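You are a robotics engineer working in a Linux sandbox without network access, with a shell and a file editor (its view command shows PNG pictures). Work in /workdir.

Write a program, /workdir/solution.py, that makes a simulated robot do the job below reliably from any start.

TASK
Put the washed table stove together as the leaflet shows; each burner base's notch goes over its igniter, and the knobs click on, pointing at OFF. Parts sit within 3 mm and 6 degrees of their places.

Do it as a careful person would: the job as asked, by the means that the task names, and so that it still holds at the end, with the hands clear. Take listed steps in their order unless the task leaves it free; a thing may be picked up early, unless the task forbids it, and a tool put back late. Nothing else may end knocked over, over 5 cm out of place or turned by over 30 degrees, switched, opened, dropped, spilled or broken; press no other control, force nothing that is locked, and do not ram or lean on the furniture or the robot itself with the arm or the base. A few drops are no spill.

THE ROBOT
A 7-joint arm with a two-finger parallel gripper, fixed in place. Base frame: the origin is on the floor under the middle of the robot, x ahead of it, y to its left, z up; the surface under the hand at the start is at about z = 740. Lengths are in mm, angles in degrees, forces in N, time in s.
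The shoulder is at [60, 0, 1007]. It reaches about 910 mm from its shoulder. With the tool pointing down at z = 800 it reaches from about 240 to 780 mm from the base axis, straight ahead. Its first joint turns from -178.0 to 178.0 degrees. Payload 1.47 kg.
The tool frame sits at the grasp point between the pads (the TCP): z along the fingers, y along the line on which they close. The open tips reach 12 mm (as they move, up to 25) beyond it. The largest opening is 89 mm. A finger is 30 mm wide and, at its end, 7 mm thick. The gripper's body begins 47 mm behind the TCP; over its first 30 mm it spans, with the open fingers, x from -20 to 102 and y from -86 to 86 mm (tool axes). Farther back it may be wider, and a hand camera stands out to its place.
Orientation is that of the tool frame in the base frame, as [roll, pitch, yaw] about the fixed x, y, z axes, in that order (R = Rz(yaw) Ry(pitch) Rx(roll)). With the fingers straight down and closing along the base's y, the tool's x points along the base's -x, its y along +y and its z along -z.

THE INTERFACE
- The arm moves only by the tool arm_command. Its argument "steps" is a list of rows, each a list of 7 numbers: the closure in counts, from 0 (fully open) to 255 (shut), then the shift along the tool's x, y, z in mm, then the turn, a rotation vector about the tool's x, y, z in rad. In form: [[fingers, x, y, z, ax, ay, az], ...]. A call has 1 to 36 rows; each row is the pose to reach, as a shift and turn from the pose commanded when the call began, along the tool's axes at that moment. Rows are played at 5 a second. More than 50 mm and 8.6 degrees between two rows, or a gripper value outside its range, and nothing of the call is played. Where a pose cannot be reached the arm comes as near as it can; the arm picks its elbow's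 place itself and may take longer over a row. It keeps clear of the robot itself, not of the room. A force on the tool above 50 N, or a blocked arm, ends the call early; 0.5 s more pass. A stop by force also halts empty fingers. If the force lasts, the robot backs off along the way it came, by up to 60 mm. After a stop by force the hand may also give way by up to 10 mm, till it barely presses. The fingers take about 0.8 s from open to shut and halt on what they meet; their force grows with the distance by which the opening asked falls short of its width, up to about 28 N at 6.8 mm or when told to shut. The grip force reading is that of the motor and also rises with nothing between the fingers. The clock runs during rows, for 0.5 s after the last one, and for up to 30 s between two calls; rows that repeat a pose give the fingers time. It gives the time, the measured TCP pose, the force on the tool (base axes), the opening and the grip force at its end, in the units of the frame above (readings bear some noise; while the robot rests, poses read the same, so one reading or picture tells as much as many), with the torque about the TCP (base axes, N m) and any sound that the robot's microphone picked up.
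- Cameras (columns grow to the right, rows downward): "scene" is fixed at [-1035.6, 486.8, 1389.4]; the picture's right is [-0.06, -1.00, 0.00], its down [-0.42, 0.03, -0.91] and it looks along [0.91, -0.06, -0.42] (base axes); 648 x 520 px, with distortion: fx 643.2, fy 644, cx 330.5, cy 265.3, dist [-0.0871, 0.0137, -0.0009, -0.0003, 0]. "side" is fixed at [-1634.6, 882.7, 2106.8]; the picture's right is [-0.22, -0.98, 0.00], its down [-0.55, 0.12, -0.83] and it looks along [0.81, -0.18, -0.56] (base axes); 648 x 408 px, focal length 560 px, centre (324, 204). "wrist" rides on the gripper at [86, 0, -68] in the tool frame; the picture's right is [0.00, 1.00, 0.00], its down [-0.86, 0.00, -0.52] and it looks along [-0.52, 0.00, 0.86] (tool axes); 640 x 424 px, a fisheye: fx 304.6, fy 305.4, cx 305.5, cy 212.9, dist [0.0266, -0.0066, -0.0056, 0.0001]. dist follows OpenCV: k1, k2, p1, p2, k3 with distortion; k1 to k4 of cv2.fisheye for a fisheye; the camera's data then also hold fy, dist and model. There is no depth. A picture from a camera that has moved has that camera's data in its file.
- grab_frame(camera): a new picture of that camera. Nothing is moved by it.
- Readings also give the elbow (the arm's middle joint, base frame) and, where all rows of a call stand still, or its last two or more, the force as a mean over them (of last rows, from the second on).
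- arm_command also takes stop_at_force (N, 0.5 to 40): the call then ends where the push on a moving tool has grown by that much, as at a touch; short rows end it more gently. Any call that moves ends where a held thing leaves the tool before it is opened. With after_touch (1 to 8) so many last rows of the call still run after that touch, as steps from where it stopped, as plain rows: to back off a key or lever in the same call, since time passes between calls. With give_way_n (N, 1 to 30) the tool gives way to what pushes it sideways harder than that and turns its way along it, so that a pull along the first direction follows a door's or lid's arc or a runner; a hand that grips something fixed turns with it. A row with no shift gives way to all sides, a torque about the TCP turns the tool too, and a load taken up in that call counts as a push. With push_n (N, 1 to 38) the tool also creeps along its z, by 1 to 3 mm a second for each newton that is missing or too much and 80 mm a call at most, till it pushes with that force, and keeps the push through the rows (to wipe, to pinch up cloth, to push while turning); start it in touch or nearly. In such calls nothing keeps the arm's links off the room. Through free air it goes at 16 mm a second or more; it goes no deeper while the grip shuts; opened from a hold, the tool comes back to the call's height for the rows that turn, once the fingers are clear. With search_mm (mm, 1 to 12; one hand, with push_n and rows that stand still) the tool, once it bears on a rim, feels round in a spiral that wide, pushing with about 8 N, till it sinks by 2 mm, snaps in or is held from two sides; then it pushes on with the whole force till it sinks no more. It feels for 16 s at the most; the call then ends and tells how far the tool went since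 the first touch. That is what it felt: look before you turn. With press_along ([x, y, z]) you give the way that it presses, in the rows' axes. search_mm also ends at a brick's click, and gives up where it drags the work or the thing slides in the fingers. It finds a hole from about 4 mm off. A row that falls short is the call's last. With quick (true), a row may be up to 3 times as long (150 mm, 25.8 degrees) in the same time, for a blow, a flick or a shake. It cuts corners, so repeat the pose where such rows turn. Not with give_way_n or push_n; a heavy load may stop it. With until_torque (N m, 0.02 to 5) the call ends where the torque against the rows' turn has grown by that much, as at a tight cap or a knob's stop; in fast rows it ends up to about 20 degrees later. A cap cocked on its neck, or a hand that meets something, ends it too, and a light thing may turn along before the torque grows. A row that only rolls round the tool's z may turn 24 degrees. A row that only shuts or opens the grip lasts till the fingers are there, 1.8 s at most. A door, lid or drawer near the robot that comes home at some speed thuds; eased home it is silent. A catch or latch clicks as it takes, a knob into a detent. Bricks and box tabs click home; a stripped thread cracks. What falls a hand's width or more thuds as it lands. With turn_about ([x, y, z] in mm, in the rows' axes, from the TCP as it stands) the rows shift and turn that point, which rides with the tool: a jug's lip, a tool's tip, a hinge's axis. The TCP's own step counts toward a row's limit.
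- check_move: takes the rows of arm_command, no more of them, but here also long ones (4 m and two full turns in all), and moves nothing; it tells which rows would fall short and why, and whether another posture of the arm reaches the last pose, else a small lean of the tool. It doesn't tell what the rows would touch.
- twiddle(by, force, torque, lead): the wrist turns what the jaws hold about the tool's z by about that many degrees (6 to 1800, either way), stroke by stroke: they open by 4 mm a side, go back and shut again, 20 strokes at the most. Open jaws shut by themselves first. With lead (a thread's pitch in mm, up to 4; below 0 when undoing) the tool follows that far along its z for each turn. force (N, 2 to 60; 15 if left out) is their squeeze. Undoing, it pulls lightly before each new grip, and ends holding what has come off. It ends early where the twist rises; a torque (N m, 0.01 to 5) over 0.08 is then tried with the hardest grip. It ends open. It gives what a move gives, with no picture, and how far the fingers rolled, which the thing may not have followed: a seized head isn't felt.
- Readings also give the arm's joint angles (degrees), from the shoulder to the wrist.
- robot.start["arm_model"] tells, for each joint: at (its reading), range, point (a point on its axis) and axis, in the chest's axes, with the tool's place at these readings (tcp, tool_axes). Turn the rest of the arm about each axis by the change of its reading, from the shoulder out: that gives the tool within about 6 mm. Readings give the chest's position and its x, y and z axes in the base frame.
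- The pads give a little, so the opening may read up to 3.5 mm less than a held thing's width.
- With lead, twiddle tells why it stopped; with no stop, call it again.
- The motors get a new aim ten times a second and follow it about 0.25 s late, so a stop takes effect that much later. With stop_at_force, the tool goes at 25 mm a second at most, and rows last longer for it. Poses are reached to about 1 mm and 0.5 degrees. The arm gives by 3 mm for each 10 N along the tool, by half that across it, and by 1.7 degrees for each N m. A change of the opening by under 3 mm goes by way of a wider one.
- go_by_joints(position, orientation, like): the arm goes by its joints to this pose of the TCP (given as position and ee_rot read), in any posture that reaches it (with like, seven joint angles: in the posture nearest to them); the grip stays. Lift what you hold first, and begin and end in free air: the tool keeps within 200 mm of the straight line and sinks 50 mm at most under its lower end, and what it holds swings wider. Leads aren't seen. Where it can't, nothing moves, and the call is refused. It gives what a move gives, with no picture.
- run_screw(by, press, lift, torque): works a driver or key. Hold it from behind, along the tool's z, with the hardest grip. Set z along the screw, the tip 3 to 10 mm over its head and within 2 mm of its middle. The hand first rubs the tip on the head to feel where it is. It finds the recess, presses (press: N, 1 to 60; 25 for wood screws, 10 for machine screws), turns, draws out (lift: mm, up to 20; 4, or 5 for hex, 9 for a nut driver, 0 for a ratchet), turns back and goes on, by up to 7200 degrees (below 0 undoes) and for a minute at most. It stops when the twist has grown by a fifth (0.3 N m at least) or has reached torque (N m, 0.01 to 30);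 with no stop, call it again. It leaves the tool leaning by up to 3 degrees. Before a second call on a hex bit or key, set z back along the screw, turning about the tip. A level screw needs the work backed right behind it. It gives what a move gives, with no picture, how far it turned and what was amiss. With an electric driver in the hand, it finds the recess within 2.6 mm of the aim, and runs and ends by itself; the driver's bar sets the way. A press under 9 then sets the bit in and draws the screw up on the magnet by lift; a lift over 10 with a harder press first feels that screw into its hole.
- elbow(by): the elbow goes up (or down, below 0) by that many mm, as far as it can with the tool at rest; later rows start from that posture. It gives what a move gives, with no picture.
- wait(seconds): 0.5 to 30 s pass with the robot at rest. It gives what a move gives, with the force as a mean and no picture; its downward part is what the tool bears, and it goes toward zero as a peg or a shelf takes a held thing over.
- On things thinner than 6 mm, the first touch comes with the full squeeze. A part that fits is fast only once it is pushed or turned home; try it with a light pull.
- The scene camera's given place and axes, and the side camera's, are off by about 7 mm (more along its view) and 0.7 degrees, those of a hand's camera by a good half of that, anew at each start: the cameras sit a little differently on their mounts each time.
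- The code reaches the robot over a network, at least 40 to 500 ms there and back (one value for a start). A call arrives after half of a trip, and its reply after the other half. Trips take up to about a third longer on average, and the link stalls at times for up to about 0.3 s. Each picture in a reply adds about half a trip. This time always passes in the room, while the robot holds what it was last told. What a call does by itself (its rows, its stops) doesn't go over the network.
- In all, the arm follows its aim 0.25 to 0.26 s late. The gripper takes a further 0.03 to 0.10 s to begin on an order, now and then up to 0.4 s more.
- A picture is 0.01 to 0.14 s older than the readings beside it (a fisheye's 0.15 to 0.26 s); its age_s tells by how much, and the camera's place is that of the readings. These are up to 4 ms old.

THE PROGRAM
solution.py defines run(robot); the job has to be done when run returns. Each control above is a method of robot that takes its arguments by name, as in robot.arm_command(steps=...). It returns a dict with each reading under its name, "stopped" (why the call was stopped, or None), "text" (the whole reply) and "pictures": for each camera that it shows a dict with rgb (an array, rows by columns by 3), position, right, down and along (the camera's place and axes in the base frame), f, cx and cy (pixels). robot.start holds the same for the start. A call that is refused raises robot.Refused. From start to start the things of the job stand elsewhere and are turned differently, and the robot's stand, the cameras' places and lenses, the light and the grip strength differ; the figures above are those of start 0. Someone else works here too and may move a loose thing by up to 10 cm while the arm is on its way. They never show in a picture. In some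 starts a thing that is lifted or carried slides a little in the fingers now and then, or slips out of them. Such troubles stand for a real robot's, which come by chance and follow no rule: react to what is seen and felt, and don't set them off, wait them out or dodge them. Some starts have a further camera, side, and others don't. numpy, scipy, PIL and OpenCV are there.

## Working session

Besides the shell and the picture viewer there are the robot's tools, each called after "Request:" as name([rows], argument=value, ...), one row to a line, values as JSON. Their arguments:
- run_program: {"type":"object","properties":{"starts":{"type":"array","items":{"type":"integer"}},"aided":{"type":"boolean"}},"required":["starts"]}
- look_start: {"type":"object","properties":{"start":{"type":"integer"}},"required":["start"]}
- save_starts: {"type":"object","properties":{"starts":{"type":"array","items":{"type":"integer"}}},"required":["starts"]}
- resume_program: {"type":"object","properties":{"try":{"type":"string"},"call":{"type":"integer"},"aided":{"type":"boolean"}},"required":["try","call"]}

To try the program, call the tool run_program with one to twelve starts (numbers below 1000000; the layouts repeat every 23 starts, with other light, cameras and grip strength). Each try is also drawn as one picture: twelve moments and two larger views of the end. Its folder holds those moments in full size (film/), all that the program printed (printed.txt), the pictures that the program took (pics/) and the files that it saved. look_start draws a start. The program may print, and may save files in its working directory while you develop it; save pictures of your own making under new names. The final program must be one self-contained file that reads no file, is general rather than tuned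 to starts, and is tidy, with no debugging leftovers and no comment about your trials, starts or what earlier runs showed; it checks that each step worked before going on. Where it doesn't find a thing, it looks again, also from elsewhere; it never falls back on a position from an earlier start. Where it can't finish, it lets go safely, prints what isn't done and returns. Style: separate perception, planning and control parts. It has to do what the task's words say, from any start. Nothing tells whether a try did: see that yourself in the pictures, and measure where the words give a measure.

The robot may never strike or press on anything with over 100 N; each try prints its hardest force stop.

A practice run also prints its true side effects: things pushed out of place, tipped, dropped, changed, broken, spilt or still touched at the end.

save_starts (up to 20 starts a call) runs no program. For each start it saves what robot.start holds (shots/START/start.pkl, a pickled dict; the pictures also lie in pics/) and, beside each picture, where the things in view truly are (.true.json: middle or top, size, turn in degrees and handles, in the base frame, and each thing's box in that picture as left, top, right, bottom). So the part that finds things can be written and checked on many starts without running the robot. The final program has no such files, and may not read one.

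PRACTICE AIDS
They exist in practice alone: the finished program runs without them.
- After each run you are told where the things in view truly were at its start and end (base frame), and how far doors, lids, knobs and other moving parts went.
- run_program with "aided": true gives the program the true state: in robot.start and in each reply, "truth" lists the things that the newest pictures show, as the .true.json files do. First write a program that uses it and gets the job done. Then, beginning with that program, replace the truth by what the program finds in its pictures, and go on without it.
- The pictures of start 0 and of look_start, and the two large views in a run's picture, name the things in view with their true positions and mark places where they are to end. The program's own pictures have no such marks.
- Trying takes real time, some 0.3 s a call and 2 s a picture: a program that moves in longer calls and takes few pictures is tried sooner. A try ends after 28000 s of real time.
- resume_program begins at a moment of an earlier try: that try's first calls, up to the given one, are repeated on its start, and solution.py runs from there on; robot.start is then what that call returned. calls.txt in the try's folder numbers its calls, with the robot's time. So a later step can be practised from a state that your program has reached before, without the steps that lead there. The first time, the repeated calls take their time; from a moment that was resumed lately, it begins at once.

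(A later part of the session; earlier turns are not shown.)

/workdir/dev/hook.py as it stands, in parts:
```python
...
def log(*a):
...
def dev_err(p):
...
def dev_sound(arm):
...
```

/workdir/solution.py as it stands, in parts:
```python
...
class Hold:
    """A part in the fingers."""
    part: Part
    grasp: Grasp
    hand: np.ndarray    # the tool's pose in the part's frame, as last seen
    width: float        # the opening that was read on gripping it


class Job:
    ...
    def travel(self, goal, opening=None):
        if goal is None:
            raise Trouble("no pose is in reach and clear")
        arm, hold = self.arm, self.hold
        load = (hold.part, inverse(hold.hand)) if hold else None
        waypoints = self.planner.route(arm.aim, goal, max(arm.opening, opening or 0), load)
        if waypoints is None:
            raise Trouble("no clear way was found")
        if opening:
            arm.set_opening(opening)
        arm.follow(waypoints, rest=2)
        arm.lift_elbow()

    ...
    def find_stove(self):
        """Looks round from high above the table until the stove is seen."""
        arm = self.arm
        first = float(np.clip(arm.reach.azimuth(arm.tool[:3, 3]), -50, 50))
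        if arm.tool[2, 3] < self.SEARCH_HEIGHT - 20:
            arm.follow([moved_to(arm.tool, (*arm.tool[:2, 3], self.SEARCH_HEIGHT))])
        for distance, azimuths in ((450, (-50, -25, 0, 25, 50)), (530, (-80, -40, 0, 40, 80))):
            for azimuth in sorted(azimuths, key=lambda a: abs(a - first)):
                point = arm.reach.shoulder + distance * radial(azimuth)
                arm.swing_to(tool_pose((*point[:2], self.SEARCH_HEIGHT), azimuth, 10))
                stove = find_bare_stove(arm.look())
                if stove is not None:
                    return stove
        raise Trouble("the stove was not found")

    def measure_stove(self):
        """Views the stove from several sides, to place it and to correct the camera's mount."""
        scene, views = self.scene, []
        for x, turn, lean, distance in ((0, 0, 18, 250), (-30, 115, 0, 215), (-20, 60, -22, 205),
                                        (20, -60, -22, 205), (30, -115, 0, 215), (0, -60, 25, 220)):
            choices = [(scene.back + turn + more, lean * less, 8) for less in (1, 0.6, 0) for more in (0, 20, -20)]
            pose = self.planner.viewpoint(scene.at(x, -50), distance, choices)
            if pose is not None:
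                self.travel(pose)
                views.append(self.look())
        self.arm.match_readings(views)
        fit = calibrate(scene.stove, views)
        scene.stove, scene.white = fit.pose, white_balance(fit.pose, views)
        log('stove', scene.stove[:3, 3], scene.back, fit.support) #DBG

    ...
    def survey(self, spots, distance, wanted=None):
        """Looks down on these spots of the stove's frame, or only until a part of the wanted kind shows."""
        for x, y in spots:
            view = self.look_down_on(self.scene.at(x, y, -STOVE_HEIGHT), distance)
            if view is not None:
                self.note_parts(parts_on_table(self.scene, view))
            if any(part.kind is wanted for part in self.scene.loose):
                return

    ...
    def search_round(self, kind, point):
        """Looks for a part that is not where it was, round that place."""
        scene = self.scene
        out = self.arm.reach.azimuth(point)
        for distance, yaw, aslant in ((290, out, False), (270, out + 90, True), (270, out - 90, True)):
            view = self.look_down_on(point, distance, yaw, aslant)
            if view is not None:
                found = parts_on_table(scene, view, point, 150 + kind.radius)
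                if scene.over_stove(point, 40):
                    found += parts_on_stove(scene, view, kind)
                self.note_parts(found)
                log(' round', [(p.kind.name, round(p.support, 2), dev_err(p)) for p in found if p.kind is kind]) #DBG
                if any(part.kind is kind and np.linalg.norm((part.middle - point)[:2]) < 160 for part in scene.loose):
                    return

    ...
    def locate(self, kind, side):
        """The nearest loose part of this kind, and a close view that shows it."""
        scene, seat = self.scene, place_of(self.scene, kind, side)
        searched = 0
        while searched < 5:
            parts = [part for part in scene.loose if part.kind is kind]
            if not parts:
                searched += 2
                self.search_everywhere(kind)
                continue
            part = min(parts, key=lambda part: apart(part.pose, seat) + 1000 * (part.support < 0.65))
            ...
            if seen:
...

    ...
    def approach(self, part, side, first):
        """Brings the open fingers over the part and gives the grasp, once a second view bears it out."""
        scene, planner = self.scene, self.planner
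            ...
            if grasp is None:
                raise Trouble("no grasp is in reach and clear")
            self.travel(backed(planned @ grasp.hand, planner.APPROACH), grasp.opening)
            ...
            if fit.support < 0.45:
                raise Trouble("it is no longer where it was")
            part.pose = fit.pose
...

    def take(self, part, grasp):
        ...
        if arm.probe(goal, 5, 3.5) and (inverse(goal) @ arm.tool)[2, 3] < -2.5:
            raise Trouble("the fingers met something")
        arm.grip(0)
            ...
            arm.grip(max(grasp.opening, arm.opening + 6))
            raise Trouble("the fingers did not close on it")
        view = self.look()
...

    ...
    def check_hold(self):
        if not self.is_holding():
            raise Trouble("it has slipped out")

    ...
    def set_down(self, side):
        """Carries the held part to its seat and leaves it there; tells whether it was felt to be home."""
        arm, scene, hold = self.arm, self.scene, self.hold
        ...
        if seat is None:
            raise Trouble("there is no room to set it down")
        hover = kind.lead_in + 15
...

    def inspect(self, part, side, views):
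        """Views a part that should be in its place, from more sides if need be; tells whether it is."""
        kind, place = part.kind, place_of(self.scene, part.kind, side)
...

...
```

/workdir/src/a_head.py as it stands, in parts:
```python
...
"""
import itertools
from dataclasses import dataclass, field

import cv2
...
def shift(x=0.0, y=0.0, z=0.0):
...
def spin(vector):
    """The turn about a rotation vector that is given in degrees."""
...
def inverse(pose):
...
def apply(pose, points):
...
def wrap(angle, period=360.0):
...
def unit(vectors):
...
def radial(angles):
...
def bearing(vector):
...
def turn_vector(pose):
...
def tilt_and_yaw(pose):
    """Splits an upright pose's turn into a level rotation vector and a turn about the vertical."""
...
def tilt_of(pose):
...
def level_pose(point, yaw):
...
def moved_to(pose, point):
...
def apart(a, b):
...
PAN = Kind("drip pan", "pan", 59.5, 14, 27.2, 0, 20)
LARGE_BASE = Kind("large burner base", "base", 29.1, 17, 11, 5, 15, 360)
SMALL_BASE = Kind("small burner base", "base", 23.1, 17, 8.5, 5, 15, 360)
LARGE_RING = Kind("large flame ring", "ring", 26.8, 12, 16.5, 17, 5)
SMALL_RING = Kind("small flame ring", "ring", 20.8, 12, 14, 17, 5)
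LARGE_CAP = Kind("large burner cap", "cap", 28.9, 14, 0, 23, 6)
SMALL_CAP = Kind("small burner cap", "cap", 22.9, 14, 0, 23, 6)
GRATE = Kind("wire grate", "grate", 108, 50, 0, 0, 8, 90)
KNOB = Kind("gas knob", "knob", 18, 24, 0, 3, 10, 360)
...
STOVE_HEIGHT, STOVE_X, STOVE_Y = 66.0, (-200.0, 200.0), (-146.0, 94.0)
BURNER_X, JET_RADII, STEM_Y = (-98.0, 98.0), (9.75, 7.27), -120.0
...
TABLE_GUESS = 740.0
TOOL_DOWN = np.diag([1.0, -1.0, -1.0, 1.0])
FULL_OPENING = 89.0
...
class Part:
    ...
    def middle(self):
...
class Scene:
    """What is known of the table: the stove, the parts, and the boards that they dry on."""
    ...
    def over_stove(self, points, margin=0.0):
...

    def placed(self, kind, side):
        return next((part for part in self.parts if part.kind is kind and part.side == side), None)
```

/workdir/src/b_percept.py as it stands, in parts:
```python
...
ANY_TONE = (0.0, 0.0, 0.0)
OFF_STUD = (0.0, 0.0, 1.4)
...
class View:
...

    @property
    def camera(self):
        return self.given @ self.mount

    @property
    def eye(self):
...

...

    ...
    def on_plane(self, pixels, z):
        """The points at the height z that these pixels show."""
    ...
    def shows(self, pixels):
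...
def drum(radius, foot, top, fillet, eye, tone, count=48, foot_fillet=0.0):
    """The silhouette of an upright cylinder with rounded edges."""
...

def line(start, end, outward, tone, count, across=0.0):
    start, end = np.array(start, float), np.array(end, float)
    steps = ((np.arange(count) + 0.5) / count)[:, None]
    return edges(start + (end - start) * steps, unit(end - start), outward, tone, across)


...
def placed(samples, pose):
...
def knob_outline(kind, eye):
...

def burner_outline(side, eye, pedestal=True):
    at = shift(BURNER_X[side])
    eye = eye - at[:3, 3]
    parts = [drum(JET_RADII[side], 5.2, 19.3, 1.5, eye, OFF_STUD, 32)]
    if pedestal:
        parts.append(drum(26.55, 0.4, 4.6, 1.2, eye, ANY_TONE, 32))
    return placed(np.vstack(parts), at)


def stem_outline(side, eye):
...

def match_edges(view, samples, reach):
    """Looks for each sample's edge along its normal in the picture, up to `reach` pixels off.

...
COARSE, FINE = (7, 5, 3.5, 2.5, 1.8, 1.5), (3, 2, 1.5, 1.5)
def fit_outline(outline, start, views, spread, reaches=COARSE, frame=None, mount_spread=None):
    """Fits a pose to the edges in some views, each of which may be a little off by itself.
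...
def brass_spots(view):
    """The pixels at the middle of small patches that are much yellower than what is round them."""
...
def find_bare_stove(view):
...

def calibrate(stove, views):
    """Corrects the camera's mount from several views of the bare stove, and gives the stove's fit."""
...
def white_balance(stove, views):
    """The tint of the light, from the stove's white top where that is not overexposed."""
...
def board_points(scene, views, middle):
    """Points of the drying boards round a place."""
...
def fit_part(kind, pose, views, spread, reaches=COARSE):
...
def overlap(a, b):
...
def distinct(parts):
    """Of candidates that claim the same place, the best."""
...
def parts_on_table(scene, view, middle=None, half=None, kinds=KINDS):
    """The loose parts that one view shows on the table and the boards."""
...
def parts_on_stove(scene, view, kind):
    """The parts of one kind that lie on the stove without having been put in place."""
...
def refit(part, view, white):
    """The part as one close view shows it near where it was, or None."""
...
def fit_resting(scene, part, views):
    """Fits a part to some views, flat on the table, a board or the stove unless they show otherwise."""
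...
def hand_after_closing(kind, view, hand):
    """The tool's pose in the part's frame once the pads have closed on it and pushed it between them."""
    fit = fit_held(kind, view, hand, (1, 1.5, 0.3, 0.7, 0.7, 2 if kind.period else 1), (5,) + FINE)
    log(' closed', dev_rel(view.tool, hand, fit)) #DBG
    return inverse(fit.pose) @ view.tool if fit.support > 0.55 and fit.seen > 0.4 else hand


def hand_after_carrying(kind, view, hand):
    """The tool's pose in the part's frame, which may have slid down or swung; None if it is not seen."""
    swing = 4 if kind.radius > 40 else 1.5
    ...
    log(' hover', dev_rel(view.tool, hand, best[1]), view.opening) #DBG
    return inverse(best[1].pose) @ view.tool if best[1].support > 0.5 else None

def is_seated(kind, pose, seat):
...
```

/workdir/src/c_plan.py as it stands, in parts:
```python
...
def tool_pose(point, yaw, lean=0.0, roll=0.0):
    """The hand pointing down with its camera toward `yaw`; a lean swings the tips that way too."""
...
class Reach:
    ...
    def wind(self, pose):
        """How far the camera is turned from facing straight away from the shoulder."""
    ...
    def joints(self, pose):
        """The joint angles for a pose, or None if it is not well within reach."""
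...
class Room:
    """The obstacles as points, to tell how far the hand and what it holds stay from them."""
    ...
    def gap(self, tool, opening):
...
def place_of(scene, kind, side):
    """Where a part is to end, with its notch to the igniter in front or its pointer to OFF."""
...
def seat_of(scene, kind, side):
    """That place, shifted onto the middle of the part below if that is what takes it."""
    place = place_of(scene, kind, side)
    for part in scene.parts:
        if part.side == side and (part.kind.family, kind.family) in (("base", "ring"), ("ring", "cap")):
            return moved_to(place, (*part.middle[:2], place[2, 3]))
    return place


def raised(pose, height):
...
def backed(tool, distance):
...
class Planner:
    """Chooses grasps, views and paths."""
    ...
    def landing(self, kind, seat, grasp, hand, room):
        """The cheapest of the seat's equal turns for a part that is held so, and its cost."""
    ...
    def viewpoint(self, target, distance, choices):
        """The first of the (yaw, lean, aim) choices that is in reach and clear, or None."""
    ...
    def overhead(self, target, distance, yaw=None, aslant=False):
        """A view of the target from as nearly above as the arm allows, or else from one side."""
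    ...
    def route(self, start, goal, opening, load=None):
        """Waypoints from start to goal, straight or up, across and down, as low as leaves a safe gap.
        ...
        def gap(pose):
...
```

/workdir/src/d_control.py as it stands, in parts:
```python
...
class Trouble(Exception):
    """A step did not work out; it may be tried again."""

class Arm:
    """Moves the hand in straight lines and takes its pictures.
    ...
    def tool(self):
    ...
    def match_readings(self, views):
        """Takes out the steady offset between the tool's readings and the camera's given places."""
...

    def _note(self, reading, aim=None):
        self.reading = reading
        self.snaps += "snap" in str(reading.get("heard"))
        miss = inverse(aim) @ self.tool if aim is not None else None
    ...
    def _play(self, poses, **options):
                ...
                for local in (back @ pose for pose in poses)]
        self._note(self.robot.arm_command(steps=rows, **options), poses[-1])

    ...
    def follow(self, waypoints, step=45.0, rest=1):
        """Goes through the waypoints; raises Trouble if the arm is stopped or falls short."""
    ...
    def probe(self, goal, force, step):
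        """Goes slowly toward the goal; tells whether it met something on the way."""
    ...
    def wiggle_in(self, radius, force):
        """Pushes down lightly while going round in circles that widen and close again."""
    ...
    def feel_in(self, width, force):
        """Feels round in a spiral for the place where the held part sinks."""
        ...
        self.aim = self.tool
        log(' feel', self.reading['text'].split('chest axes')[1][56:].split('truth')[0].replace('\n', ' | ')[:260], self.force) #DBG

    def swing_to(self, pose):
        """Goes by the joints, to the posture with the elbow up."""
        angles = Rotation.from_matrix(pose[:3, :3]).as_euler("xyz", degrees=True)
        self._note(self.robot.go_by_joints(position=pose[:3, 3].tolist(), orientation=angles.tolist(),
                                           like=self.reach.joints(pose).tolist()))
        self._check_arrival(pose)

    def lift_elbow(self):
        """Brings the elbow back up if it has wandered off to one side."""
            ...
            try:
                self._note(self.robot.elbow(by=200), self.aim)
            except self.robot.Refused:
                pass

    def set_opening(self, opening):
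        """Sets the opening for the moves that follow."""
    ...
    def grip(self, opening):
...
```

```bash
cd /workdir; cp -r src /tmp/src_bak1; python3 - <<'EOF'
p='src/a_head.py'; s=open(p).read()
s=s.replace("import itertools\nfrom dataclasses","import itertools\nfrom collections import Counter\nfrom dataclasses")
s=s.replace('''    def placed(self, kind, side):
        return next((part for part in self.parts if part.kind is kind and part.side == side), None)
''','''    def fitted(self, family, side):
        """The part of this family that has been put on a burner, or None."""
        return next((part for part in self.parts if part.kind.family == family and part.side == side), None)

    def move_stove(self, pose):
        for part in self.parts:
            if part.side is not None:
                part.pose = pose @ inverse(self.stove) @ part.pose
        self.stove = pose
''')
open(p,'w').write(s)

p='src/b_percept.py'; s=open(p).read()
s=s.replace('''def line(start, end, outward, tone, count, across=0.0):''','''def line(start, end, outward, tone, count):''')
s=s.replace("unit(end - start), outward, tone, across)","unit(end - start), outward, tone)")
s=s.replace('''def burner_outline(side, eye, pedestal=True):
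    at = shift(BURNER_X[side])
    eye = eye - at[:3, 3]
    parts = [drum(JET_RADII[side], 5.2, 19.3, 1.5, eye, OFF_STUD, 32)]
    if pedestal:
        parts.append(drum(26.55, 0.4, 4.6, 1.2, eye, ANY_TONE, 32))
    return placed(np.vstack(parts), at)
''','''def burner_outline(side, eye):
    at = shift(BURNER_X[side])
    eye = eye - at[:3, 3]
    jet, pedestal = drum(JET_RADII[side], 5.2, 19.3, 1.5, eye, OFF_STUD, 32), drum(26.55, 0.4, 4.6, 1.2, eye, ANY_TONE, 32)
    return placed(np.vstack([jet, pedestal]), at)
''')
s=s.replace('''def match_edges(view''','''def stove_marks(scene):
    """The outline of what shows where the stove stands, now that parts cover some of it."""
    def marks(side, eye):
        at = shift(BURNER_X[side], STEM_Y, KNOB.seat) @ spin(Z * 90)
        yield placed(knob_outline(KNOB, apply(inverse(at), eye)), at) if scene.fitted("knob", side) else stem_outline(side, eye)
        if not scene.fitted("base", side):
            yield burner_outline(side, eye)

    return lambda eye: np.vstack([samples for side in (0, 1) for samples in marks(side, eye)])


def match_edges(view''')
s=s.replace('''def calibrate(stove, views):''','''def find_stove_again(scene, view):
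    """The stove where it was, or else where a pair of knob stems nearby shows it; or None."""
    guesses = [scene.stove]
    for a, b in itertools.permutations(view.on_plane(brass_spots(view), scene.top + 8), 2):
        if abs(np.linalg.norm(b - a) - (BURNER_X[1] - BURNER_X[0])) < 5:
            guesses.append(level_pose((a + b) / 2 - 8 * Z, bearing(b - a)) @ shift(y=-STEM_Y))
    for guess in guesses:
        if apart(guess, scene.stove) < 110 and abs(wrap(bearing(guess[:3, 1]) - scene.back)) < 45:
            fit = fit_outline(stove_marks(scene), guess, [view], (4, 4, 0.02, 0.02, 0.02, 2), (4,) + FINE)
            log(' marks', (inverse(scene.stove) @ fit.pose)[:3, 3], wrap(bearing(fit.pose[:3, 1]) - scene.back), fit.support, fit.seen) #DBG
            if fit.support > 0.55 and fit.seen > 0.7:
                return fit.pose
    return None


def calibrate(stove, views):''')
s=s.replace('''    return inverse(fit.pose) @ view.tool if fit.support > 0.55 and fit.seen > 0.4 else hand


def hand_after_carrying(kind, view, hand):
    """The tool's pose in the part's frame, which may have slid down or swung; None if it is not seen."""''','''    if fit.support > 0.55 and fit.seen > 0.4:
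        return inverse(fit.pose) @ view.tool
    return hand_after_carrying(kind, view, hand)


def hand_after_carrying(kind, view, hand):
    """The tool's pose in the part's frame, which may have slid down or swung."""''')
s=s.replace("if best[1].support > 0.5 else None","if best[1].support > 0.5 else hand")
open(p,'w').write(s)

p='src/c_plan.py'; s=open(p).read()
s=s.replace('''    for part in scene.parts:
        if part.side == side and (part.kind.family, kind.family) in (("base", "ring"), ("ring", "cap")):
            return moved_to(place, (*part.middle[:2], place[2, 3]))
    return place
''','''    below = scene.fitted({"ring": "base", "cap": "ring"}.get(kind.family), side)
    return moved_to(place, (*below.middle[:2], place[2, 3])) if below else place
''')
open(p,'w').write(s)

p='src/d_control.py'; s=open(p).read()
s=s.replace('''class Arm:''','''class Stuck(Exception):
    """The job cannot be finished."""


class Arm:''')
s=s.replace('''    def _note(self, reading, aim=None):
        self.reading = reading
''','''    def _call(self, control, aim=None, **arguments):
        try:
            self.reading = reading = control(**arguments)
        except self.robot.Refused as refusal:
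            raise Trouble(f"a move was refused ({refusal})") from refusal
''')
s=s.replace("self._note(self.robot.arm_command(steps=rows, **options), poses[-1])","self._call(self.robot.arm_command, poses[-1], steps=rows, **options)")
s=s.replace('''        self._note(self.robot.go_by_joints(position=pose[:3, 3].tolist(), orientation=angles.tolist(),
                                           like=self.reach.joints(pose).tolist()))
''','''        joints = self.reach.joints(pose)
        if joints is None:
            raise Trouble("the pose is out of reach")
        self._call(self.robot.go_by_joints, position=pose[:3, 3].tolist(), orientation=angles.tolist(), like=joints.tolist())
''')
s=s.replace('''            try:
                self._note(self.robot.elbow(by=200), self.aim)
            except self.robot.Refused:
                pass
''','''            with suppress(Trouble):
                self._call(self.robot.elbow, self.aim, by=200)
''')
s=s.replace('''    @property
    def force(self):
        return np.array(self.reading.get("mean force") or self.reading["wrist_force"], float)

''','')
s=s.replace("[:260], self.force) #DBG","[:260]) #DBG")
open(p,'w').write(s)
p='src/a_head.py'; s=open(p).read()
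s=s.replace("from collections import Counter\n","from collections import Counter\nfrom contextlib import suppress\n")
open(p,'w').write(s)
EOF
cat >> dev/hook.py <<'EOF'

Arm.force=property(lambda s: np.array(s.reading.get("mean force") or s.reading["wrist_force"], float))
EOF
cat > src/e_job.py <<'EOF'


# ======================================================================================
# The job
# ======================================================================================

STEPS = [(kind, side) for kinds in ((PAN, PAN), (LARGE_BASE, SMALL_BASE), (LARGE_RING, SMALL_RING),
                                    (LARGE_CAP, SMALL_CAP), (GRATE, GRATE), (KNOB, KNOB))
         for side, kind in enumerate(kinds)]


def name_of(kind, side):
    return f"the {('left', 'right')[side]} {kind.name}"


@dataclass(eq=False)
class Hold:
    """A part in the fingers."""
    part: Part
    grasp: Grasp
    hand: np.ndarray    # the tool's pose in the part's frame, as last seen
    width: float        # the opening that was read on gripping it


class Job:
    SEARCH_HEIGHT = TABLE_GUESS + 345
    SURVEY = ((390, -90), (380, 130), (0, -170), (-380, 100), (-390, -90))
    WIDER_SURVEY = ((-300, -170), (-300, 0), (-330, 200), (-520, 120), (-520, -120), (-130, -190), (130, -190),
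                    (300, -170), (520, -120), (520, 120), (330, 200), (300, 0), (0, 130))
    ATTEMPTS = 10

    def __init__(self, robot):
        self.arm = Arm(robot)
        self.scene = self.planner = self.hold = None

    # ---- getting about -----------------------------------------------------------------

    def look(self):
        view = self.arm.look()
        view.scene = self.scene
        return view

    def travel(self, goal, opening=None):
        arm, hold = self.arm, self.hold
        load = (hold.part, inverse(hold.hand)) if hold else None
        waypoints = self.planner.route(arm.aim, goal, max(arm.opening, opening or 0), load)
        if waypoints is None:
            raise Trouble("no clear way was found")
        if opening:
            arm.set_opening(opening)
        arm.follow(waypoints, rest=2)
        arm.lift_elbow()

    def look_from(self, pose):
        """The view from a pose, or None if there is no such pose or no getting there."""
        if pose is None:
            return None
        try:
            self.travel(pose, FULL_OPENING)
        except Trouble as trouble:
            log(' NOVIEW', trouble) #DBG
            self.back_off()
            return None
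        return self.look()

    def look_down_on(self, target, distance, yaw=None, aslant=False):
        return self.look_from(self.planner.overhead(target, distance, yaw, aslant))

    def back_off(self):
        """Draws the empty hand back if it is close to something."""
        arm = self.arm
        if Room(self.scene).gap(arm.aim, FULL_OPENING) < 12 or arm.aim[2, 3] < self.scene.top + 20:
            with suppress(Trouble):
                arm.follow([backed(arm.aim, 30)], step=10)

    # ---- the stove ---------------------------------------------------------------------

    def find_stove(self):
        """Looks round from high above the table until the stove is seen."""
        arm = self.arm
        first = float(np.clip(arm.reach.azimuth(arm.tool[:3, 3]), -50, 50))
        if arm.tool[2, 3] < self.SEARCH_HEIGHT - 20:
            with suppress(Trouble):
                arm.follow([moved_to(arm.tool, (*arm.tool[:2, 3], self.SEARCH_HEIGHT))])
        for distance, lean, azimuths in ((450, 10, (-50, -25, 0, 25, 50)), (530, 10, (-80, -40, 0, 40, 80)),
                                         (380, 0, (-60, -30, 0, 30, 60))):
            for azimuth in sorted(azimuths, key=lambda a: abs(a - first)):
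                point = arm.reach.shoulder + distance * radial(azimuth)
                with suppress(Trouble):
                    arm.swing_to(tool_pose((*point[:2], self.SEARCH_HEIGHT), azimuth, lean))
                stove = find_bare_stove(arm.look())
                if stove is not None:
                    return stove
        raise Stuck("the stove was not found")

    def measure_stove(self):
        """Views the stove from several sides, to place it and to correct the camera's mount."""
        scene, views = self.scene, []
        for x, turn, lean, distance in ((0, 0, 18, 250), (-30, 115, 0, 215), (-20, 60, -22, 205),
                                        (20, -60, -22, 205), (30, -115, 0, 215), (0, -60, 25, 220)):
            choices = [(scene.back + turn + more, lean * less, 8) for less in (1, 0.6, 0) for more in (0, 20, -20)]
            views.append(self.look_from(self.planner.viewpoint(scene.at(x, -50), distance, choices)))
        views = [view for view in views if view]
        if len(views) < 3:
            return False
        self.arm.match_readings(views)
        fit = calibrate(scene.stove, views)
        scene.stove, scene.white = fit.pose, white_balance(fit.pose, views)
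        log('stove', scene.stove[:3, 3], scene.back, fit.support) #DBG
        return fit.support > 0.5

    def check_stove(self):
        """Makes sure that the stove still stands where it did, or follows it; tells whether it has moved."""
        scene = self.scene
        for distance, turn, aslant in ((210, 0, True), (240, 0, False), (300, 45, True)):
            view = self.look_down_on(scene.at(0, -90), distance, scene.back + turn, aslant)
            pose = find_stove_again(scene, view) if view else None
            if pose is not None:
                moved = max(apart(pose @ shift(x), scene.stove @ shift(x)) for x in BURNER_X) > 1.8
                if moved:
                    scene.move_stove(pose)
                return moved
        raise Trouble("the stove was not seen where it stood")

    # ---- finding the next part ---------------------------------------------------------

    def note_parts(self, found, wanted=None, closer=False):
        """Adds to the loose parts. Those of the wanted kind, or seen from closer by, oust older ones."""
        scene = self.scene
        ousting = [part for part in found if closer or part.kind is wanted]
        old = [part for part in scene.loose if not any(overlap(part, other) for other in ousting)]
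        scene.parts = [part for part in scene.parts if part.side is not None] + distinct(old + found)

    def survey(self, spots, distance, wanted=None, aslant=False):
        """Looks down on these spots of the stove's frame, or only until a part of the wanted kind shows."""
        for x, y in spots:
            view = self.look_down_on(self.scene.at(x, y, -STOVE_HEIGHT), distance, aslant=aslant)
            found = parts_on_table(self.scene, view) if view else []
            self.note_parts(found, wanted)
            if any(part.kind is wanted for part in found):
                return

    def search_round(self, kind, point):
        """Looks for a part that is not where it was, round that place."""
        scene = self.scene
        out = self.arm.reach.azimuth(point)
        for distance, yaw, aslant in ((290, out, False), (270, out + 90, True), (270, out - 90, True)):
            view = self.look_down_on(point, distance, yaw, aslant)
            if view:
                found = parts_on_table(scene, view, point, 150 + kind.radius)
                if scene.over_stove(point, 40):
                    found += parts_on_stove(scene, view, kind)
                self.note_parts(found, kind)
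                log(' round', [(p.kind.name, round(p.support, 2), dev_err(p)) for p in found if p.kind is kind]) #DBG
                if any(part.kind is kind for part in found):
                    return

    def search_everywhere(self, kind, aslant):
        scene = self.scene
        log(' EVERYWHERE') #DBG
        for x, turn in itertools.product(BURNER_X, (-45, 45)):
            view = self.look_down_on(scene.at(x, -30), 230, scene.back + turn, aslant)
            found = parts_on_stove(scene, view, kind) if view else []
            if found:
                return self.note_parts(found, kind)
        self.survey(self.SURVEY + self.WIDER_SURVEY, 280, kind, aslant)

    def confirm(self, part, seat):
        """Looks at a part from close by and notes its neighbours; gives the view that bears it out, or None."""
        scene, kind = self.scene, part.kind
        grasp = self.planner.grasp(part, seat)
        yaw = tilt_and_yaw(part.pose @ grasp.hand @ TOOL_DOWN)[1] if grasp else None
        for aslant in (False, True):
            view = self.look_down_on(part.middle, 130 + 0.8 * kind.radius, yaw, aslant)
            seen = refit(part, view, scene.white) if view else None
            if seen is None:
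                continue
            others = [other for other in parts_on_table(scene, view, seen.middle, 110 + kind.radius) if other.support > 0.6]
            log(' first', dev_err(seen), seen.support) #DBG
            if seen.support < 0.75 and any(overlap(other, seen) and other.support > seen.support + 0.15 for other in others):
                continue
            part.pose, part.support = seen.pose, seen.support
            scene.parts.remove(part)
            self.note_parts(others, closer=True)
            scene.parts = [other for other in scene.parts if other.side is not None or not overlap(other, part)] + [part]
            scene.boards = board_points(scene, [view], part.middle)
            return view
        scene.parts.remove(part)
        return None

    def locate(self, kind, side):
        """The nearest loose part of this kind, and a close view that shows it."""
        scene, seat = self.scene, place_of(self.scene, kind, side)
        wide_searches, missed = [False, True], []

        def misses(part):
            return sum(apart(part.pose, pose) < 15 for pose in missed)

        while len(missed) < 8:
            scene.parts = [part for part in scene.parts if part.side is not None or part.kind is not kind or misses(part) < 2]
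            parts = [part for part in scene.loose if part.kind is kind]
            if parts:
                part = min(parts, key=lambda part: apart(part.pose, seat) + 1000 * (misses(part) + (part.support < 0.65)))
                view = self.confirm(part, seat)
                if view:
                    return part, view
                log(' gone', dev_err(part)) #DBG
                missed.append(part.pose)
                self.search_round(kind, part.middle)
            elif wide_searches:
                self.search_everywhere(kind, aslant=wide_searches.pop(0))
            else:
                break
        raise Stuck(f"{name_of(kind, side)} was not found")

    # ---- taking it ---------------------------------------------------------------------

    def approach(self, part, side, first):
        """Brings the open fingers over the part and gives the grasp, once a second view bears it out."""
        scene, planner = self.scene, self.planner
        part.pose = fit_resting(scene, part, [first]).pose
        views = [first]
        for _ in range(3):
            planned, grasp = part.pose, planner.grasp(part, seat_of(scene, part.kind, side))
            if grasp is None:
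                raise Trouble("no grasp is in reach and clear")
            self.travel(backed(planned @ grasp.hand, planner.APPROACH), grasp.opening)
            views.append(self.look())
            fit = fit_resting(scene, part, views)
            log(' second', dev_err(Part(part.kind, fit.pose)), fit.support, fit.seen, 'z', fit.pose[2, 3] - scene.table, 'cost', grasp.cost, grasp.play, 'wind', self.arm.reach.wind(planned @ grasp.hand)) #DBG
            if fit.support < 0.45:
                raise Trouble("it is no longer where it was")
            part.pose = fit.pose
            change = inverse(planned) @ part.pose
            if np.linalg.norm(change[:3, 3]) < 2.5 and np.linalg.norm(turn_vector(change)) < 4:
                break
        return grasp

    def take(self, part, grasp):
        arm = self.arm
        goal = part.pose @ grasp.hand
        arm.follow([backed(goal, self.planner.APPROACH), backed(goal, 26)], step=12, rest=0)
        if arm.probe(goal, 5, 3.5) and (inverse(goal) @ arm.tool)[2, 3] < -2.5:
            raise Trouble("the fingers met something")
        arm.grip(0)
        log(' shut', arm.opening, (inverse(goal) @ arm.tool)[:3, 3], arm.force) #DBG
        if abs(arm.opening - grasp.width) > 3.2:
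            arm.grip(max(grasp.opening, arm.opening + 6))
            raise Trouble("the fingers did not close on it")
        view = self.look()
        self.hold = Hold(part, grasp, hand_after_closing(part.kind, view, inverse(part.pose) @ view.tool), arm.opening)
        arm.follow([raised(arm.aim, part.kind.lead_in + 12)], step=8, rest=0)
        self.check_hold()

    def is_holding(self):
        return self.hold is not None and self.arm.opening > 1.2 and abs(self.arm.opening - self.hold.width) < 3

    def check_hold(self):
        if not self.is_holding():
            raise Trouble("it has slipped out")

    def review_hold(self):
        self.check_hold()
        self.hold.hand = hand_after_carrying(self.hold.part.kind, self.look(), self.hold.hand)

    # ---- setting it down ---------------------------------------------------------------

    def height_over(self, seat):
        self.check_hold()
        return (inverse(seat) @ self.arm.tool @ inverse(self.hold.hand))[2, 3]

    def ease_in(self, seat):
        """Works a part that has stopped on a rim down onto its seat; tells whether it got there."""
        arm = self.arm
        for radius in (1.5, 1.5, 2.5):
            if self.height_over(seat) > 1.4:
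                arm.wiggle_in(radius, 3)
                log(' wiggled', (inverse(seat) @ arm.tool @ inverse(self.hold.hand))[:3, 3]) #DBG
        if self.height_over(seat) > 2.2:
            arm.feel_in(4, 9)
        return self.height_over(seat) < 2.2

    def click_on(self, seat, snaps):
        """Pushes a knob onto its stem; it is on if it has clicked, or if it resists a light pull."""
        arm = self.arm
        if self.height_over(seat) > 3:
            arm.wiggle_in(1.2, 3)
            log(' wiggled', (inverse(seat) @ arm.tool @ inverse(self.hold.hand))[:3, 3], dev_sound(arm)) #DBG
        if arm.snaps == snaps:
            arm.feel_in(3.5, 18)
        if arm.snaps > snaps:
            return True
        return self.height_over(seat) < 2.2 and arm.probe(raised(arm.aim, 5), 5, 0.5)

    def lower_onto(self, seat):
        """Lowers the held part by touch; tells whether it is home."""
        arm, kind = self.arm, self.hold.part.kind
        goal, snaps = seat @ self.hold.hand, arm.snaps
        arm.follow([raised(goal, kind.lead_in + 4)], step=8, rest=0)
        arm.probe(raised(goal, -3), 3, 1.1)
        log(' down', (inverse(seat) @ arm.tool @ inverse(self.hold.hand))[:3, 3], arm.force, dev_sound(arm)) #DBG
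        return self.click_on(seat, snaps) if kind is KNOB else self.ease_in(seat)

    def centre(self, place):
        """Slides a seated part, and with it those below, to the middle of the play that they have."""
        arm = self.arm
        off = place[:3, 3] - (arm.aim @ inverse(self.hold.hand))[:3, 3]
        if np.linalg.norm(off[:2]) > 0.7:
            arm.probe(shift(off[0], off[1], 0.3) @ arm.aim, 6, 0.6)
            log(' centred', off) #DBG

    def let_go(self):
        arm, hold = self.arm, self.hold
        hold.part.pose = arm.tool @ inverse(hold.hand)
        self.hold = None
        arm.grip(hold.grasp.opening)
        arm.follow([backed(arm.aim, self.planner.APPROACH)], step=10, rest=2)

    def set_down(self, side):
        """Carries the held part to its seat and leaves it there; tells whether it was felt to be home."""
        arm, scene, hold = self.arm, self.scene, self.hold
        kind = hold.part.kind
        seat = self.planner.landing(kind, seat_of(scene, kind, side), hold.grasp, hold.grasp.hand, Room(scene, hold.part))[1]
        if seat is None:
            raise Trouble("there is no room to set it down")
        hover = kind.lead_in + 15
        self.travel(raised(seat @ hold.hand, hover))
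        for again in (True, True, False):
            self.review_hold()
            home = self.lower_onto(seat)
            if home or not again:
                break
            arm.follow([raised(arm.aim, hover - self.height_over(seat))], step=5, rest=2)
        if home and kind.family in ("base", "ring", "cap"):
            self.centre(place_of(scene, kind, side))
        self.let_go()
        return home

    # ---- checking ----------------------------------------------------------------------

    def inspect(self, part, side, views):
        """Views a part that should be in its place, from more sides if need be; tells whether it is."""
        kind, place, start = part.kind, place_of(self.scene, part.kind, side), part.pose
        spread = (3, 3, 3, 4, 4, 5 if kind.period else 0.01)
        yaw = tilt_and_yaw(self.arm.aim @ TOOL_DOWN)[1]
        more = (self.look_down_on(part.middle, 125 + 0.8 * kind.radius, yaw + turn, aslant)
                for turn, aslant in ((0, False), (60, True), (-60, True), (120, True), (-120, False)))
        good = []
        for view in itertools.chain(views, more):
            if view and fit_part(kind, start, [view], spread).support > 0.55:
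                good.append(view)
                if len(good) >= 2:
                    fit = fit_part(kind, start, good, spread)
                    part.pose = fit.pose
                    log(' check', is_seated(kind, fit.pose, place), (inverse(place) @ fit.pose)[:3, 3], tilt_of(fit.pose), wrap(tilt_and_yaw(inverse(place) @ fit.pose)[1], kind.period or 1e-3), fit.support, dev_err(Part(kind, fit.pose))) #DBG
                    if is_seated(kind, fit.pose, place):
                        return True
                    if len(good) >= 3:
                        break
        return False

    def audit(self):
        """Looks over the parts that lie on top; those that are out of place count as loose again."""
        scene = self.scene
        for side in (0, 1):
            stack = [scene.fitted(family, side) for family in ("cap", "ring", "base", "pan")]
            for part in filter(None, (next(filter(None, stack), None), scene.fitted("grate", side))):
                log('-- audit', part.kind.name, side) #DBG
                if not self.inspect(part, side, []):
                    print(f"On looking again, {name_of(part.kind, side)} is not in its place.")
                    part.side = None

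    # ---- getting out of trouble --------------------------------------------------------

    def put_back(self):
        """Sets the held part down where it came from, or else on whatever is below it."""
        arm, hold = self.arm, self.hold
        origin = hold.part.pose @ hold.hand
        try:
            if apart(arm.aim, origin) > 6:
                arm.follow([raised(arm.aim, 20)], step=8)
                self.travel(raised(origin, 30))
            arm.probe(raised(origin, -3), 4, 2)
        except Trouble:
            with suppress(Trouble):
                arm.probe(raised(arm.aim, self.scene.table - (arm.aim @ inverse(hold.hand))[2, 3]), 4, 3)
        self.let_go()

    def note_fall(self):
        """Takes a part that has slipped out to lie below the hand, until it is looked for."""
        arm, scene, hold = self.arm, self.scene, self.hold
        pose = arm.tool @ inverse(hold.hand)
        log(' lost at', apply(inverse(scene.stove), pose[:3, 3]), 'from', apply(inverse(scene.stove), hold.part.pose[:3, 3])) #DBG
        floor = scene.top if scene.over_stove(pose[:3, 3]) else scene.table + 4
        hold.part.pose = level_pose((*pose[:2, 3], floor), tilt_and_yaw(pose)[1])
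        self.hold = None
        arm.grip(hold.grasp.opening)

    def free_hand(self):
        """Leaves the hand empty and clear of things."""
        with suppress(Trouble):
            if self.hold:
                self.arm.grip(0)
                self.put_back() if self.is_holding() else self.note_fall()
        self.back_off()

    def withdraw(self):
        arm = self.arm
        self.free_hand()
        point = self.scene.at(0, -40, 170)
        try:
            self.travel(tool_pose(point, arm.reach.azimuth(point) + np.clip(arm.reach.wind(arm.aim), -90, 90)), FULL_OPENING)
        except Trouble:
            with suppress(Trouble):
                arm.follow([raised(arm.aim, max(0.0, point[2] - arm.aim[2, 3]))])

    # ---- the steps ---------------------------------------------------------------------

    def begin(self):
        for _ in range(3):
            self.scene = Scene(self.find_stove())
            self.planner = Planner(self.arm.reach, self.scene)
            if self.measure_stove():
                return self.survey(self.SURVEY, 330)
        raise Stuck("the stove could not be measured")

    def put(self, kind, side):
        part, view = self.locate(kind, side)
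        self.take(part, self.approach(part, side, view))
        home = self.set_down(side)
        seated = self.inspect(part, side, [self.look()])
        # A knob that has clicked is fast, and must not be pulled off for another try.
        done = home if kind is KNOB else seated
        if done:
            part.side = side
        # A pan sits as flat beside its burner as round it, so there the stove is checked as well.
        if (kind is PAN or not seated) and self.check_stove():
            self.audit()
        if not done:
            raise Trouble("it is not seated")

    def steps_left(self):
        return [(kind, side) for kind, side in STEPS if not (self.scene and self.scene.fitted(kind.family, side))]

    def assemble(self):
        attempts = Counter()
        while self.steps_left():
            step = self.steps_left()[0]
            attempts[step] += 1
            if attempts[step] > self.ATTEMPTS:
                raise Stuck(f"{name_of(*step)} could not be put in place")
            log('==', step[0].name, step[1], self.arm.reading['time_s'], len(self.scene.parts)) #DBG
            try:
                self.put(*step)
                if not self.steps_left():
                    self.check_stove()
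                    self.audit()
            except Trouble as trouble:
                print(f"Trouble with {name_of(*step)}: {trouble}.")
                log(' TROUBLE', trouble) #DBG
                self.free_hand()


def run(robot):
    job = Job(robot)
    try:
        job.begin()
        job.assemble()
    except Stuck as reason:
        print(f"Giving up: {reason}.")
    if job.scene:
        job.withdraw()
    left = job.steps_left()
    print("Not done: " + ", ".join(name_of(*step) for step in left) + "." if left else "The stove is put together.")
EOF
dev/build.sh dev; cd dev; python3 -c "from lib import *"; python3 t3.py 2>&1 | tail -15
```

```text
1933 solution.py
Traceback (most recent call last):
  File "/workdir/dev/t3.py", line 2, in <module>
    for run in sorted(glob.glob('/workdir/runs/00[89]_*'))[int(sys.argv[1])::2]:
                                                               ~~~~~~~~^^^
IndexError: list index out of range
```

Request:
run_program(starts=[5,20,57,60], aided=true)

```text
start 5: the program ran to its end; ended at 701 s after 320 calls; force stops 0; side effects: none; picture: runs/017_start5/film.png
truly, at the start (base frame, mm): table stove middle [367.0, 396.0, 783.0], turned -45.0 degrees; drip pan middle [-19.0, 583.0, 755.0], turned -144.0 degrees; large burner base middle [131.0, 555.0, 756.0], turned -148.0 degrees; large flame ring middle [209.0, 604.0, 754.0], turned -45.0 degrees; large burner cap middle [269.0, 663.0, 755.0], turned -45.0 degrees; wire grate middle [135.0, 729.0, 773.0], turned -45.0 degrees; drip pan middle [645.0, 67.0, 755.0], turned -31.0 degrees; small burner base middle [527.0, 161.0, 756.0], turned 66.0 degrees; small flame ring middle [304.0, 214.0, 746.0], turned 131.0 degrees;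 small burner cap middle [624.0, 292.0, 755.0], turned -43.0 degrees; wire grate middle [752.0, 257.0, 771.0], turned -135.0 degrees; gas knob middle [42.0, 488.0, 760.0], turned 128.0 degrees; gas knob middle [486.0, 65.0, 760.0], turned -81.0 degrees; small burner board middle [611.0, 136.0, 744.0], turned -43.0 degrees
truly, at the end (base frame, mm): table stove middle [367.0, 396.0, 783.0], turned -45.0 degrees; drip pan middle [310.0, 478.0, 813.0], turned -175.0 degrees; large burner base middle [310.0, 478.0, 820.0], turned -45.0 degrees; large flame ring middle [310.0, 478.0, 829.0], turned -92.0 degrees; large burner cap middle [309.0, 478.0, 836.0], turned -61.0 degrees; wire grate middle [312.0, 478.0, 831.0], turned -45.0 degrees; drip pan middle [450.0, 340.0, 813.0], turned -2.0 degrees; small burner base middle [449.0, 339.0, 820.0], turned -45.0 degrees; small flame ring middle [450.0, 340.0, 829.0], turned 114.0 degrees; small burner cap middle [450.0, 341.0, 836.0], turned 3.0 degrees; wire grate middle [450.0, 339.0, 831.0], turned -135.0 degrees; gas knob middle [226.0, 393.0, 821.0], turned -45.0 degrees; gas knob middle [365.0, 255.0, 821.0], turned -45.0 degrees; table stove leaflet middle [596.0, 589.0, 873.0], turned -43.0 degrees; large burner board middle [113.0, 643.0, 744.0], turned -45.0 degrees; small burner board middle [611.0, 136.0, 744.0], turned -43.0 degrees
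Trouble with the right small flame ring: it is no longer where it was.
Trouble with the right wire grate: no clear way was found.
Trouble with the right wire grate: no clear way was found.
The stove is put together.

start 20: the program ran to its end; ended at 629 s after 270 calls; force stops 0; side effects: none; picture: runs/017_start20/film.png
truly, at the start (base frame, mm): table stove middle [403.0, 360.0, 783.0], turned -45.0 degrees; drip pan middle [14.0, 553.0, 755.0], turned 49.0 degrees; large burner base middle [175.0, 521.0, 756.0], turned -146.0 degrees; large flame ring middle [245.0, 569.0, 754.0], turned -45.0 degrees; large burner cap middle [304.0, 628.0, 755.0], turned -45.0 degrees; wire grate middle [170.0, 694.0, 773.0], turned -45.0 degrees; drip pan middle [692.0, -40.0, 754.0], turned 156.0 degrees; small burner base middle [466.0, 61.0, 756.0], turned -103.0 degrees; small flame ring middle [535.0, -36.0, 754.0], turned -20.0 degrees; small burner cap middle [753.0, 338.0, 747.0], turned 175.0 degrees; wire grate middle [782.0, 181.0, 772.0], turned 138.0 degrees; gas knob middle [141.0, 388.0, 752.0], turned -156.0 degrees; gas knob middle [381.0, 120.0, 752.0], turned 54.0 degrees; small burner board middle [630.0, 93.0, 744.0], turned -45.0 degrees
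truly, at the end (base frame, mm): table stove middle [403.0, 360.0, 783.0], turned -45.0 degrees; drip pan middle [347.0, 443.0, 813.0], turned 18.0 degrees; large burner base middle [346.0, 442.0, 820.0], turned -44.0 degrees; large flame ring middle [346.0, 443.0, 829.0], turned -104.0 degrees; large burner cap middle [345.0, 442.0, 836.0], turned -61.0 degrees; wire grate middle [347.0, 444.0, 831.0], turned -45.0 degrees; drip pan middle [486.0, 304.0, 813.0], turned -158.0 degrees; small burner base middle [485.0, 304.0, 820.0], turned -45.0 degrees; small flame ring middle [485.0, 304.0, 829.0], turned 14.0 degrees; small burner cap middle [485.0, 305.0, 836.0], turned 146.0 degrees; wire grate middle [486.0, 304.0, 831.0], turned 135.0 degrees; gas knob middle [141.0, 388.0, 752.0], turned -156.0 degrees; gas knob middle [381.0, 120.0, 752.0], turned 54.0 degrees; table stove leaflet middle [593.0, 554.0, 873.0], turned -46.0 degrees; small burner board middle [630.0, 93.0, 744.0], turned -45.0 degrees; large burner board middle [148.0, 608.0, 744.0], turned -45.0 degrees
Trouble with the left gas knob: no grasp is in reach and clear.
Trouble with the left gas knob: no grasp is in reach and clear.
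Trouble with the left gas knob: no grasp is in reach and clear.
Trouble with the left gas knob: the fingers met something.
Trouble with the left gas knob: no grasp is in reach and clear.
Trouble with the left gas knob: no grasp is in reach and clear.
Trouble with the left gas knob: no grasp is in reach and clear.
Trouble with the left gas knob: no grasp is in reach and clear.
Trouble with the left gas knob: no grasp is in reach and clear.
Trouble with the left gas knob: no grasp is in reach and clear.
Giving up: the left gas knob could not be put in place.
Not done: the left gas knob, the right gas knob.

start 57: the program ran to its end; ended at 650 s after 302 calls; force stops 0; side effects: none; picture: runs/017_start57/film.png
truly, at the start (base frame, mm): table stove middle [332.0, 431.0, 783.0], turned -45.0 degrees; drip pan middle [-70.0, 627.0, 755.0], turned -154.0 degrees; large burner base middle [114.0, 579.0, 756.0], turned -70.0 degrees; large flame ring middle [174.0, 639.0, 754.0], turned -45.0 degrees; large burner cap middle [233.0, 699.0, 755.0], turned -45.0 degrees; wire grate middle [100.0, 764.0, 773.0], turned -45.0 degrees; drip pan middle [580.0, -4.0, 755.0], turned -19.0 degrees; small burner base middle [472.0, 164.0, 756.0], turned 152.0 degrees; small flame ring middle [295.0, 215.0, 746.0], turned 135.0 degrees; small burner cap middle [654.0, 395.0, 747.0], turned 129.0 degrees; wire grate middle [689.0, 211.0, 773.0], turned 15.0 degrees; gas knob middle [34.0, 472.0, 756.0], turned -41.0 degrees; gas knob middle [391.0, 124.0, 757.0], turned 19.0 degrees
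truly, at the end (base frame, mm): table stove middle [332.0, 431.0, 783.0], turned -45.0 degrees; drip pan middle [275.0, 513.0, 813.0], turned 175.0 degrees; large burner base middle [275.0, 513.0, 820.0], turned -45.0 degrees; large flame ring middle [275.0, 514.0, 829.0], turned -75.0 degrees; large burner cap middle [275.0, 514.0, 836.0], turned -60.0 degrees; wire grate middle [277.0, 514.0, 831.0], turned 45.0 degrees; drip pan middle [415.0, 375.0, 813.0], turned 28.0 degrees; small burner base middle [415.0, 375.0, 820.0], turned -46.0 degrees; small flame ring middle [415.0, 375.0, 829.0], turned 165.0 degrees; small burner cap middle [414.0, 375.0, 836.0], turned -81.0 degrees; wire grate middle [414.0, 374.0, 831.0], turned 45.0 degrees; gas knob middle [191.0, 429.0, 821.0], turned -45.0 degrees; gas knob middle [329.0, 290.0, 821.0], turned -46.0 degrees; table stove leaflet middle [523.0, 622.0, 873.0], turned -45.0 degrees; large burner board middle [78.0, 679.0, 744.0], turned -45.0 degrees; small burner board middle [580.0, 177.0, 744.0], turned -45.0 degrees
Trouble with the right wire grate: the arm was stopped in row 8: the held thing left the tool; the commanded pose is now the measured one.
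The stove is put together.

start 60: the program ran to its end; ended at 589 s after 275 calls; force stops 0; side effects: none; picture: runs/017_start60/film.png
truly, at the start (base frame, mm): table stove middle [438.0, 396.0, 783.0], turned -45.0 degrees; drip pan middle [43.0, 599.0, 755.0], turned 127.0 degrees; large burner base middle [220.0, 544.0, 756.0], turned -70.0 degrees; large flame ring middle [280.0, 604.0, 754.0], turned -45.0 degrees; large burner cap middle [339.0, 663.0, 755.0], turned -45.0 degrees; wire grate middle [206.0, 729.0, 773.0], turned -45.0 degrees; drip pan middle [639.0, 31.0, 755.0], turned -39.0 degrees; small burner base middle [608.0, 177.0, 756.0], turned -17.0 degrees; small flame ring middle [557.0, 114.0, 754.0], turned 3.0 degrees; small burner cap middle [721.0, 201.0, 755.0], turned -6.0 degrees; wire grate middle [856.0, 157.0, 771.0], turned 137.0 degrees; gas knob middle [136.0, 472.0, 760.0], turned 42.0 degrees; gas knob middle [397.0, 199.0, 752.0], turned 149.0 degrees; small burner board middle [710.0, 146.0, 744.0], turned -42.0 degrees
truly, at the end (base frame, mm): table stove middle [438.0, 396.0, 783.0], turned -45.0 degrees; drip pan middle [381.0, 479.0, 813.0], turned 82.0 degrees; large burner base middle [381.0, 478.0, 820.0], turned -46.0 degrees; large flame ring middle [382.0, 479.0, 829.0], turned -105.0 degrees; large burner cap middle [382.0, 478.0, 836.0], turned -75.0 degrees; wire grate middle [381.0, 478.0, 831.0], turned -45.0 degrees; drip pan middle [520.0, 339.0, 813.0], turned -10.0 degrees; small burner base middle [520.0, 339.0, 820.0], turned -45.0 degrees; small flame ring middle [520.0, 340.0, 829.0], turned 33.0 degrees; small burner cap middle [521.0, 340.0, 836.0], turned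 24.0 degrees; wire grate middle [521.0, 340.0, 831.0], turned 135.0 degrees; gas knob middle [297.0, 393.0, 821.0], turned -45.0 degrees; gas knob middle [436.0, 255.0, 821.0], turned -44.0 degrees; table stove leaflet middle [634.0, 587.0, 873.0], turned -46.0 degrees; large burner board middle [184.0, 643.0, 744.0], turned -45.0 degrees; small burner board middle [710.0, 146.0, 744.0], turned -42.0 degrees
The stove is put together.
```

```bash
cd /workdir; nproc; for r in runs/017_*; do echo $r; grep -E "TROUB|lost|gone|round|EVERY|NOVIEW|check False|feel|marks" $r/log.txt | cut -c1-170; done
```

```text
2
runs/017_start20
v18  marks [-0.04 -0.31 -0.00] 0.10 0.96 1.00
v25  marks [0.09 -0.08 -0.00] 0.06 0.94 1.00
v76  TROUBLE no grasp is in reach and clear
v77  TROUBLE no grasp is in reach and clear
v78  TROUBLE no grasp is in reach and clear
v80  TROUBLE the fingers met something
v81  TROUBLE no grasp is in reach and clear
v82  TROUBLE no grasp is in reach and clear
v83  TROUBLE no grasp is in reach and clear
v84  TROUBLE no grasp is in reach and clear
v85  TROUBLE no grasp is in reach and clear
v86  TROUBLE no grasp is in reach and clear
runs/017_start5
v18  marks [-0.25 -0.11 -0.00] 0.09 0.98 1.00
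v25  marks [0.02 -0.07 0.00] 0.06 0.90 1.00
v46  TROUBLE it is no longer where it was
v48  gone err(28.3 -46.2 -0.1 y-0 t0.0/0)
v49  round [('small flame ring', np.float64(0.97), 'err(0.5 -0.2 2.1 y0 t4.0/0)')]
v61  check False [-1.6 1.8 -0.81] 0.52 0.00 0.88 err(0.3 0.8 -0.9 y0 t0.5/0)
v77  TROUBLE no clear way was found
v80  TROUBLE no clear way was found
v99  marks [0.30 -0.58 0.00] -0.01 0.97 0.91
runs/017_start57
v18  marks [0.41 -0.12 -0.00] 0.06 0.96 0.96
v25  marks [0.06 0.03 -0.00] 0.07 0.91 0.96
v70  TROUBLE the arm was stopped in row 8: the held thing left the tool; the commanded pose is now the measured one
v70  lost at [284.2 49.0 73.6] from [407.9 78.8 -58.0]
v72  gone err(-95.2 85.9 -3.8 y13 t0.0/0)
v73  round [('wire grate', np.float64(0.89), 'err(-0.9 0.9 0.1 y0 t0.1/0)')]
v83  feel 0001, 1.0]] | heard: snap | stopped in row 3: it sank and bears again, or is held from two sides; the commanded pose is now the measured one
v92  marks [0.43 -0.35 0.00] -0.08 0.95 0.84
runs/017_start60
v18  marks [-0.14 -0.01 0.00] 0.05 0.99 1.00
v25  marks [0.01 -0.05 0.00] 0.03 0.91 1.00
v86  marks [0.07 -0.14 0.00] 0.04 1.00 1.00
```

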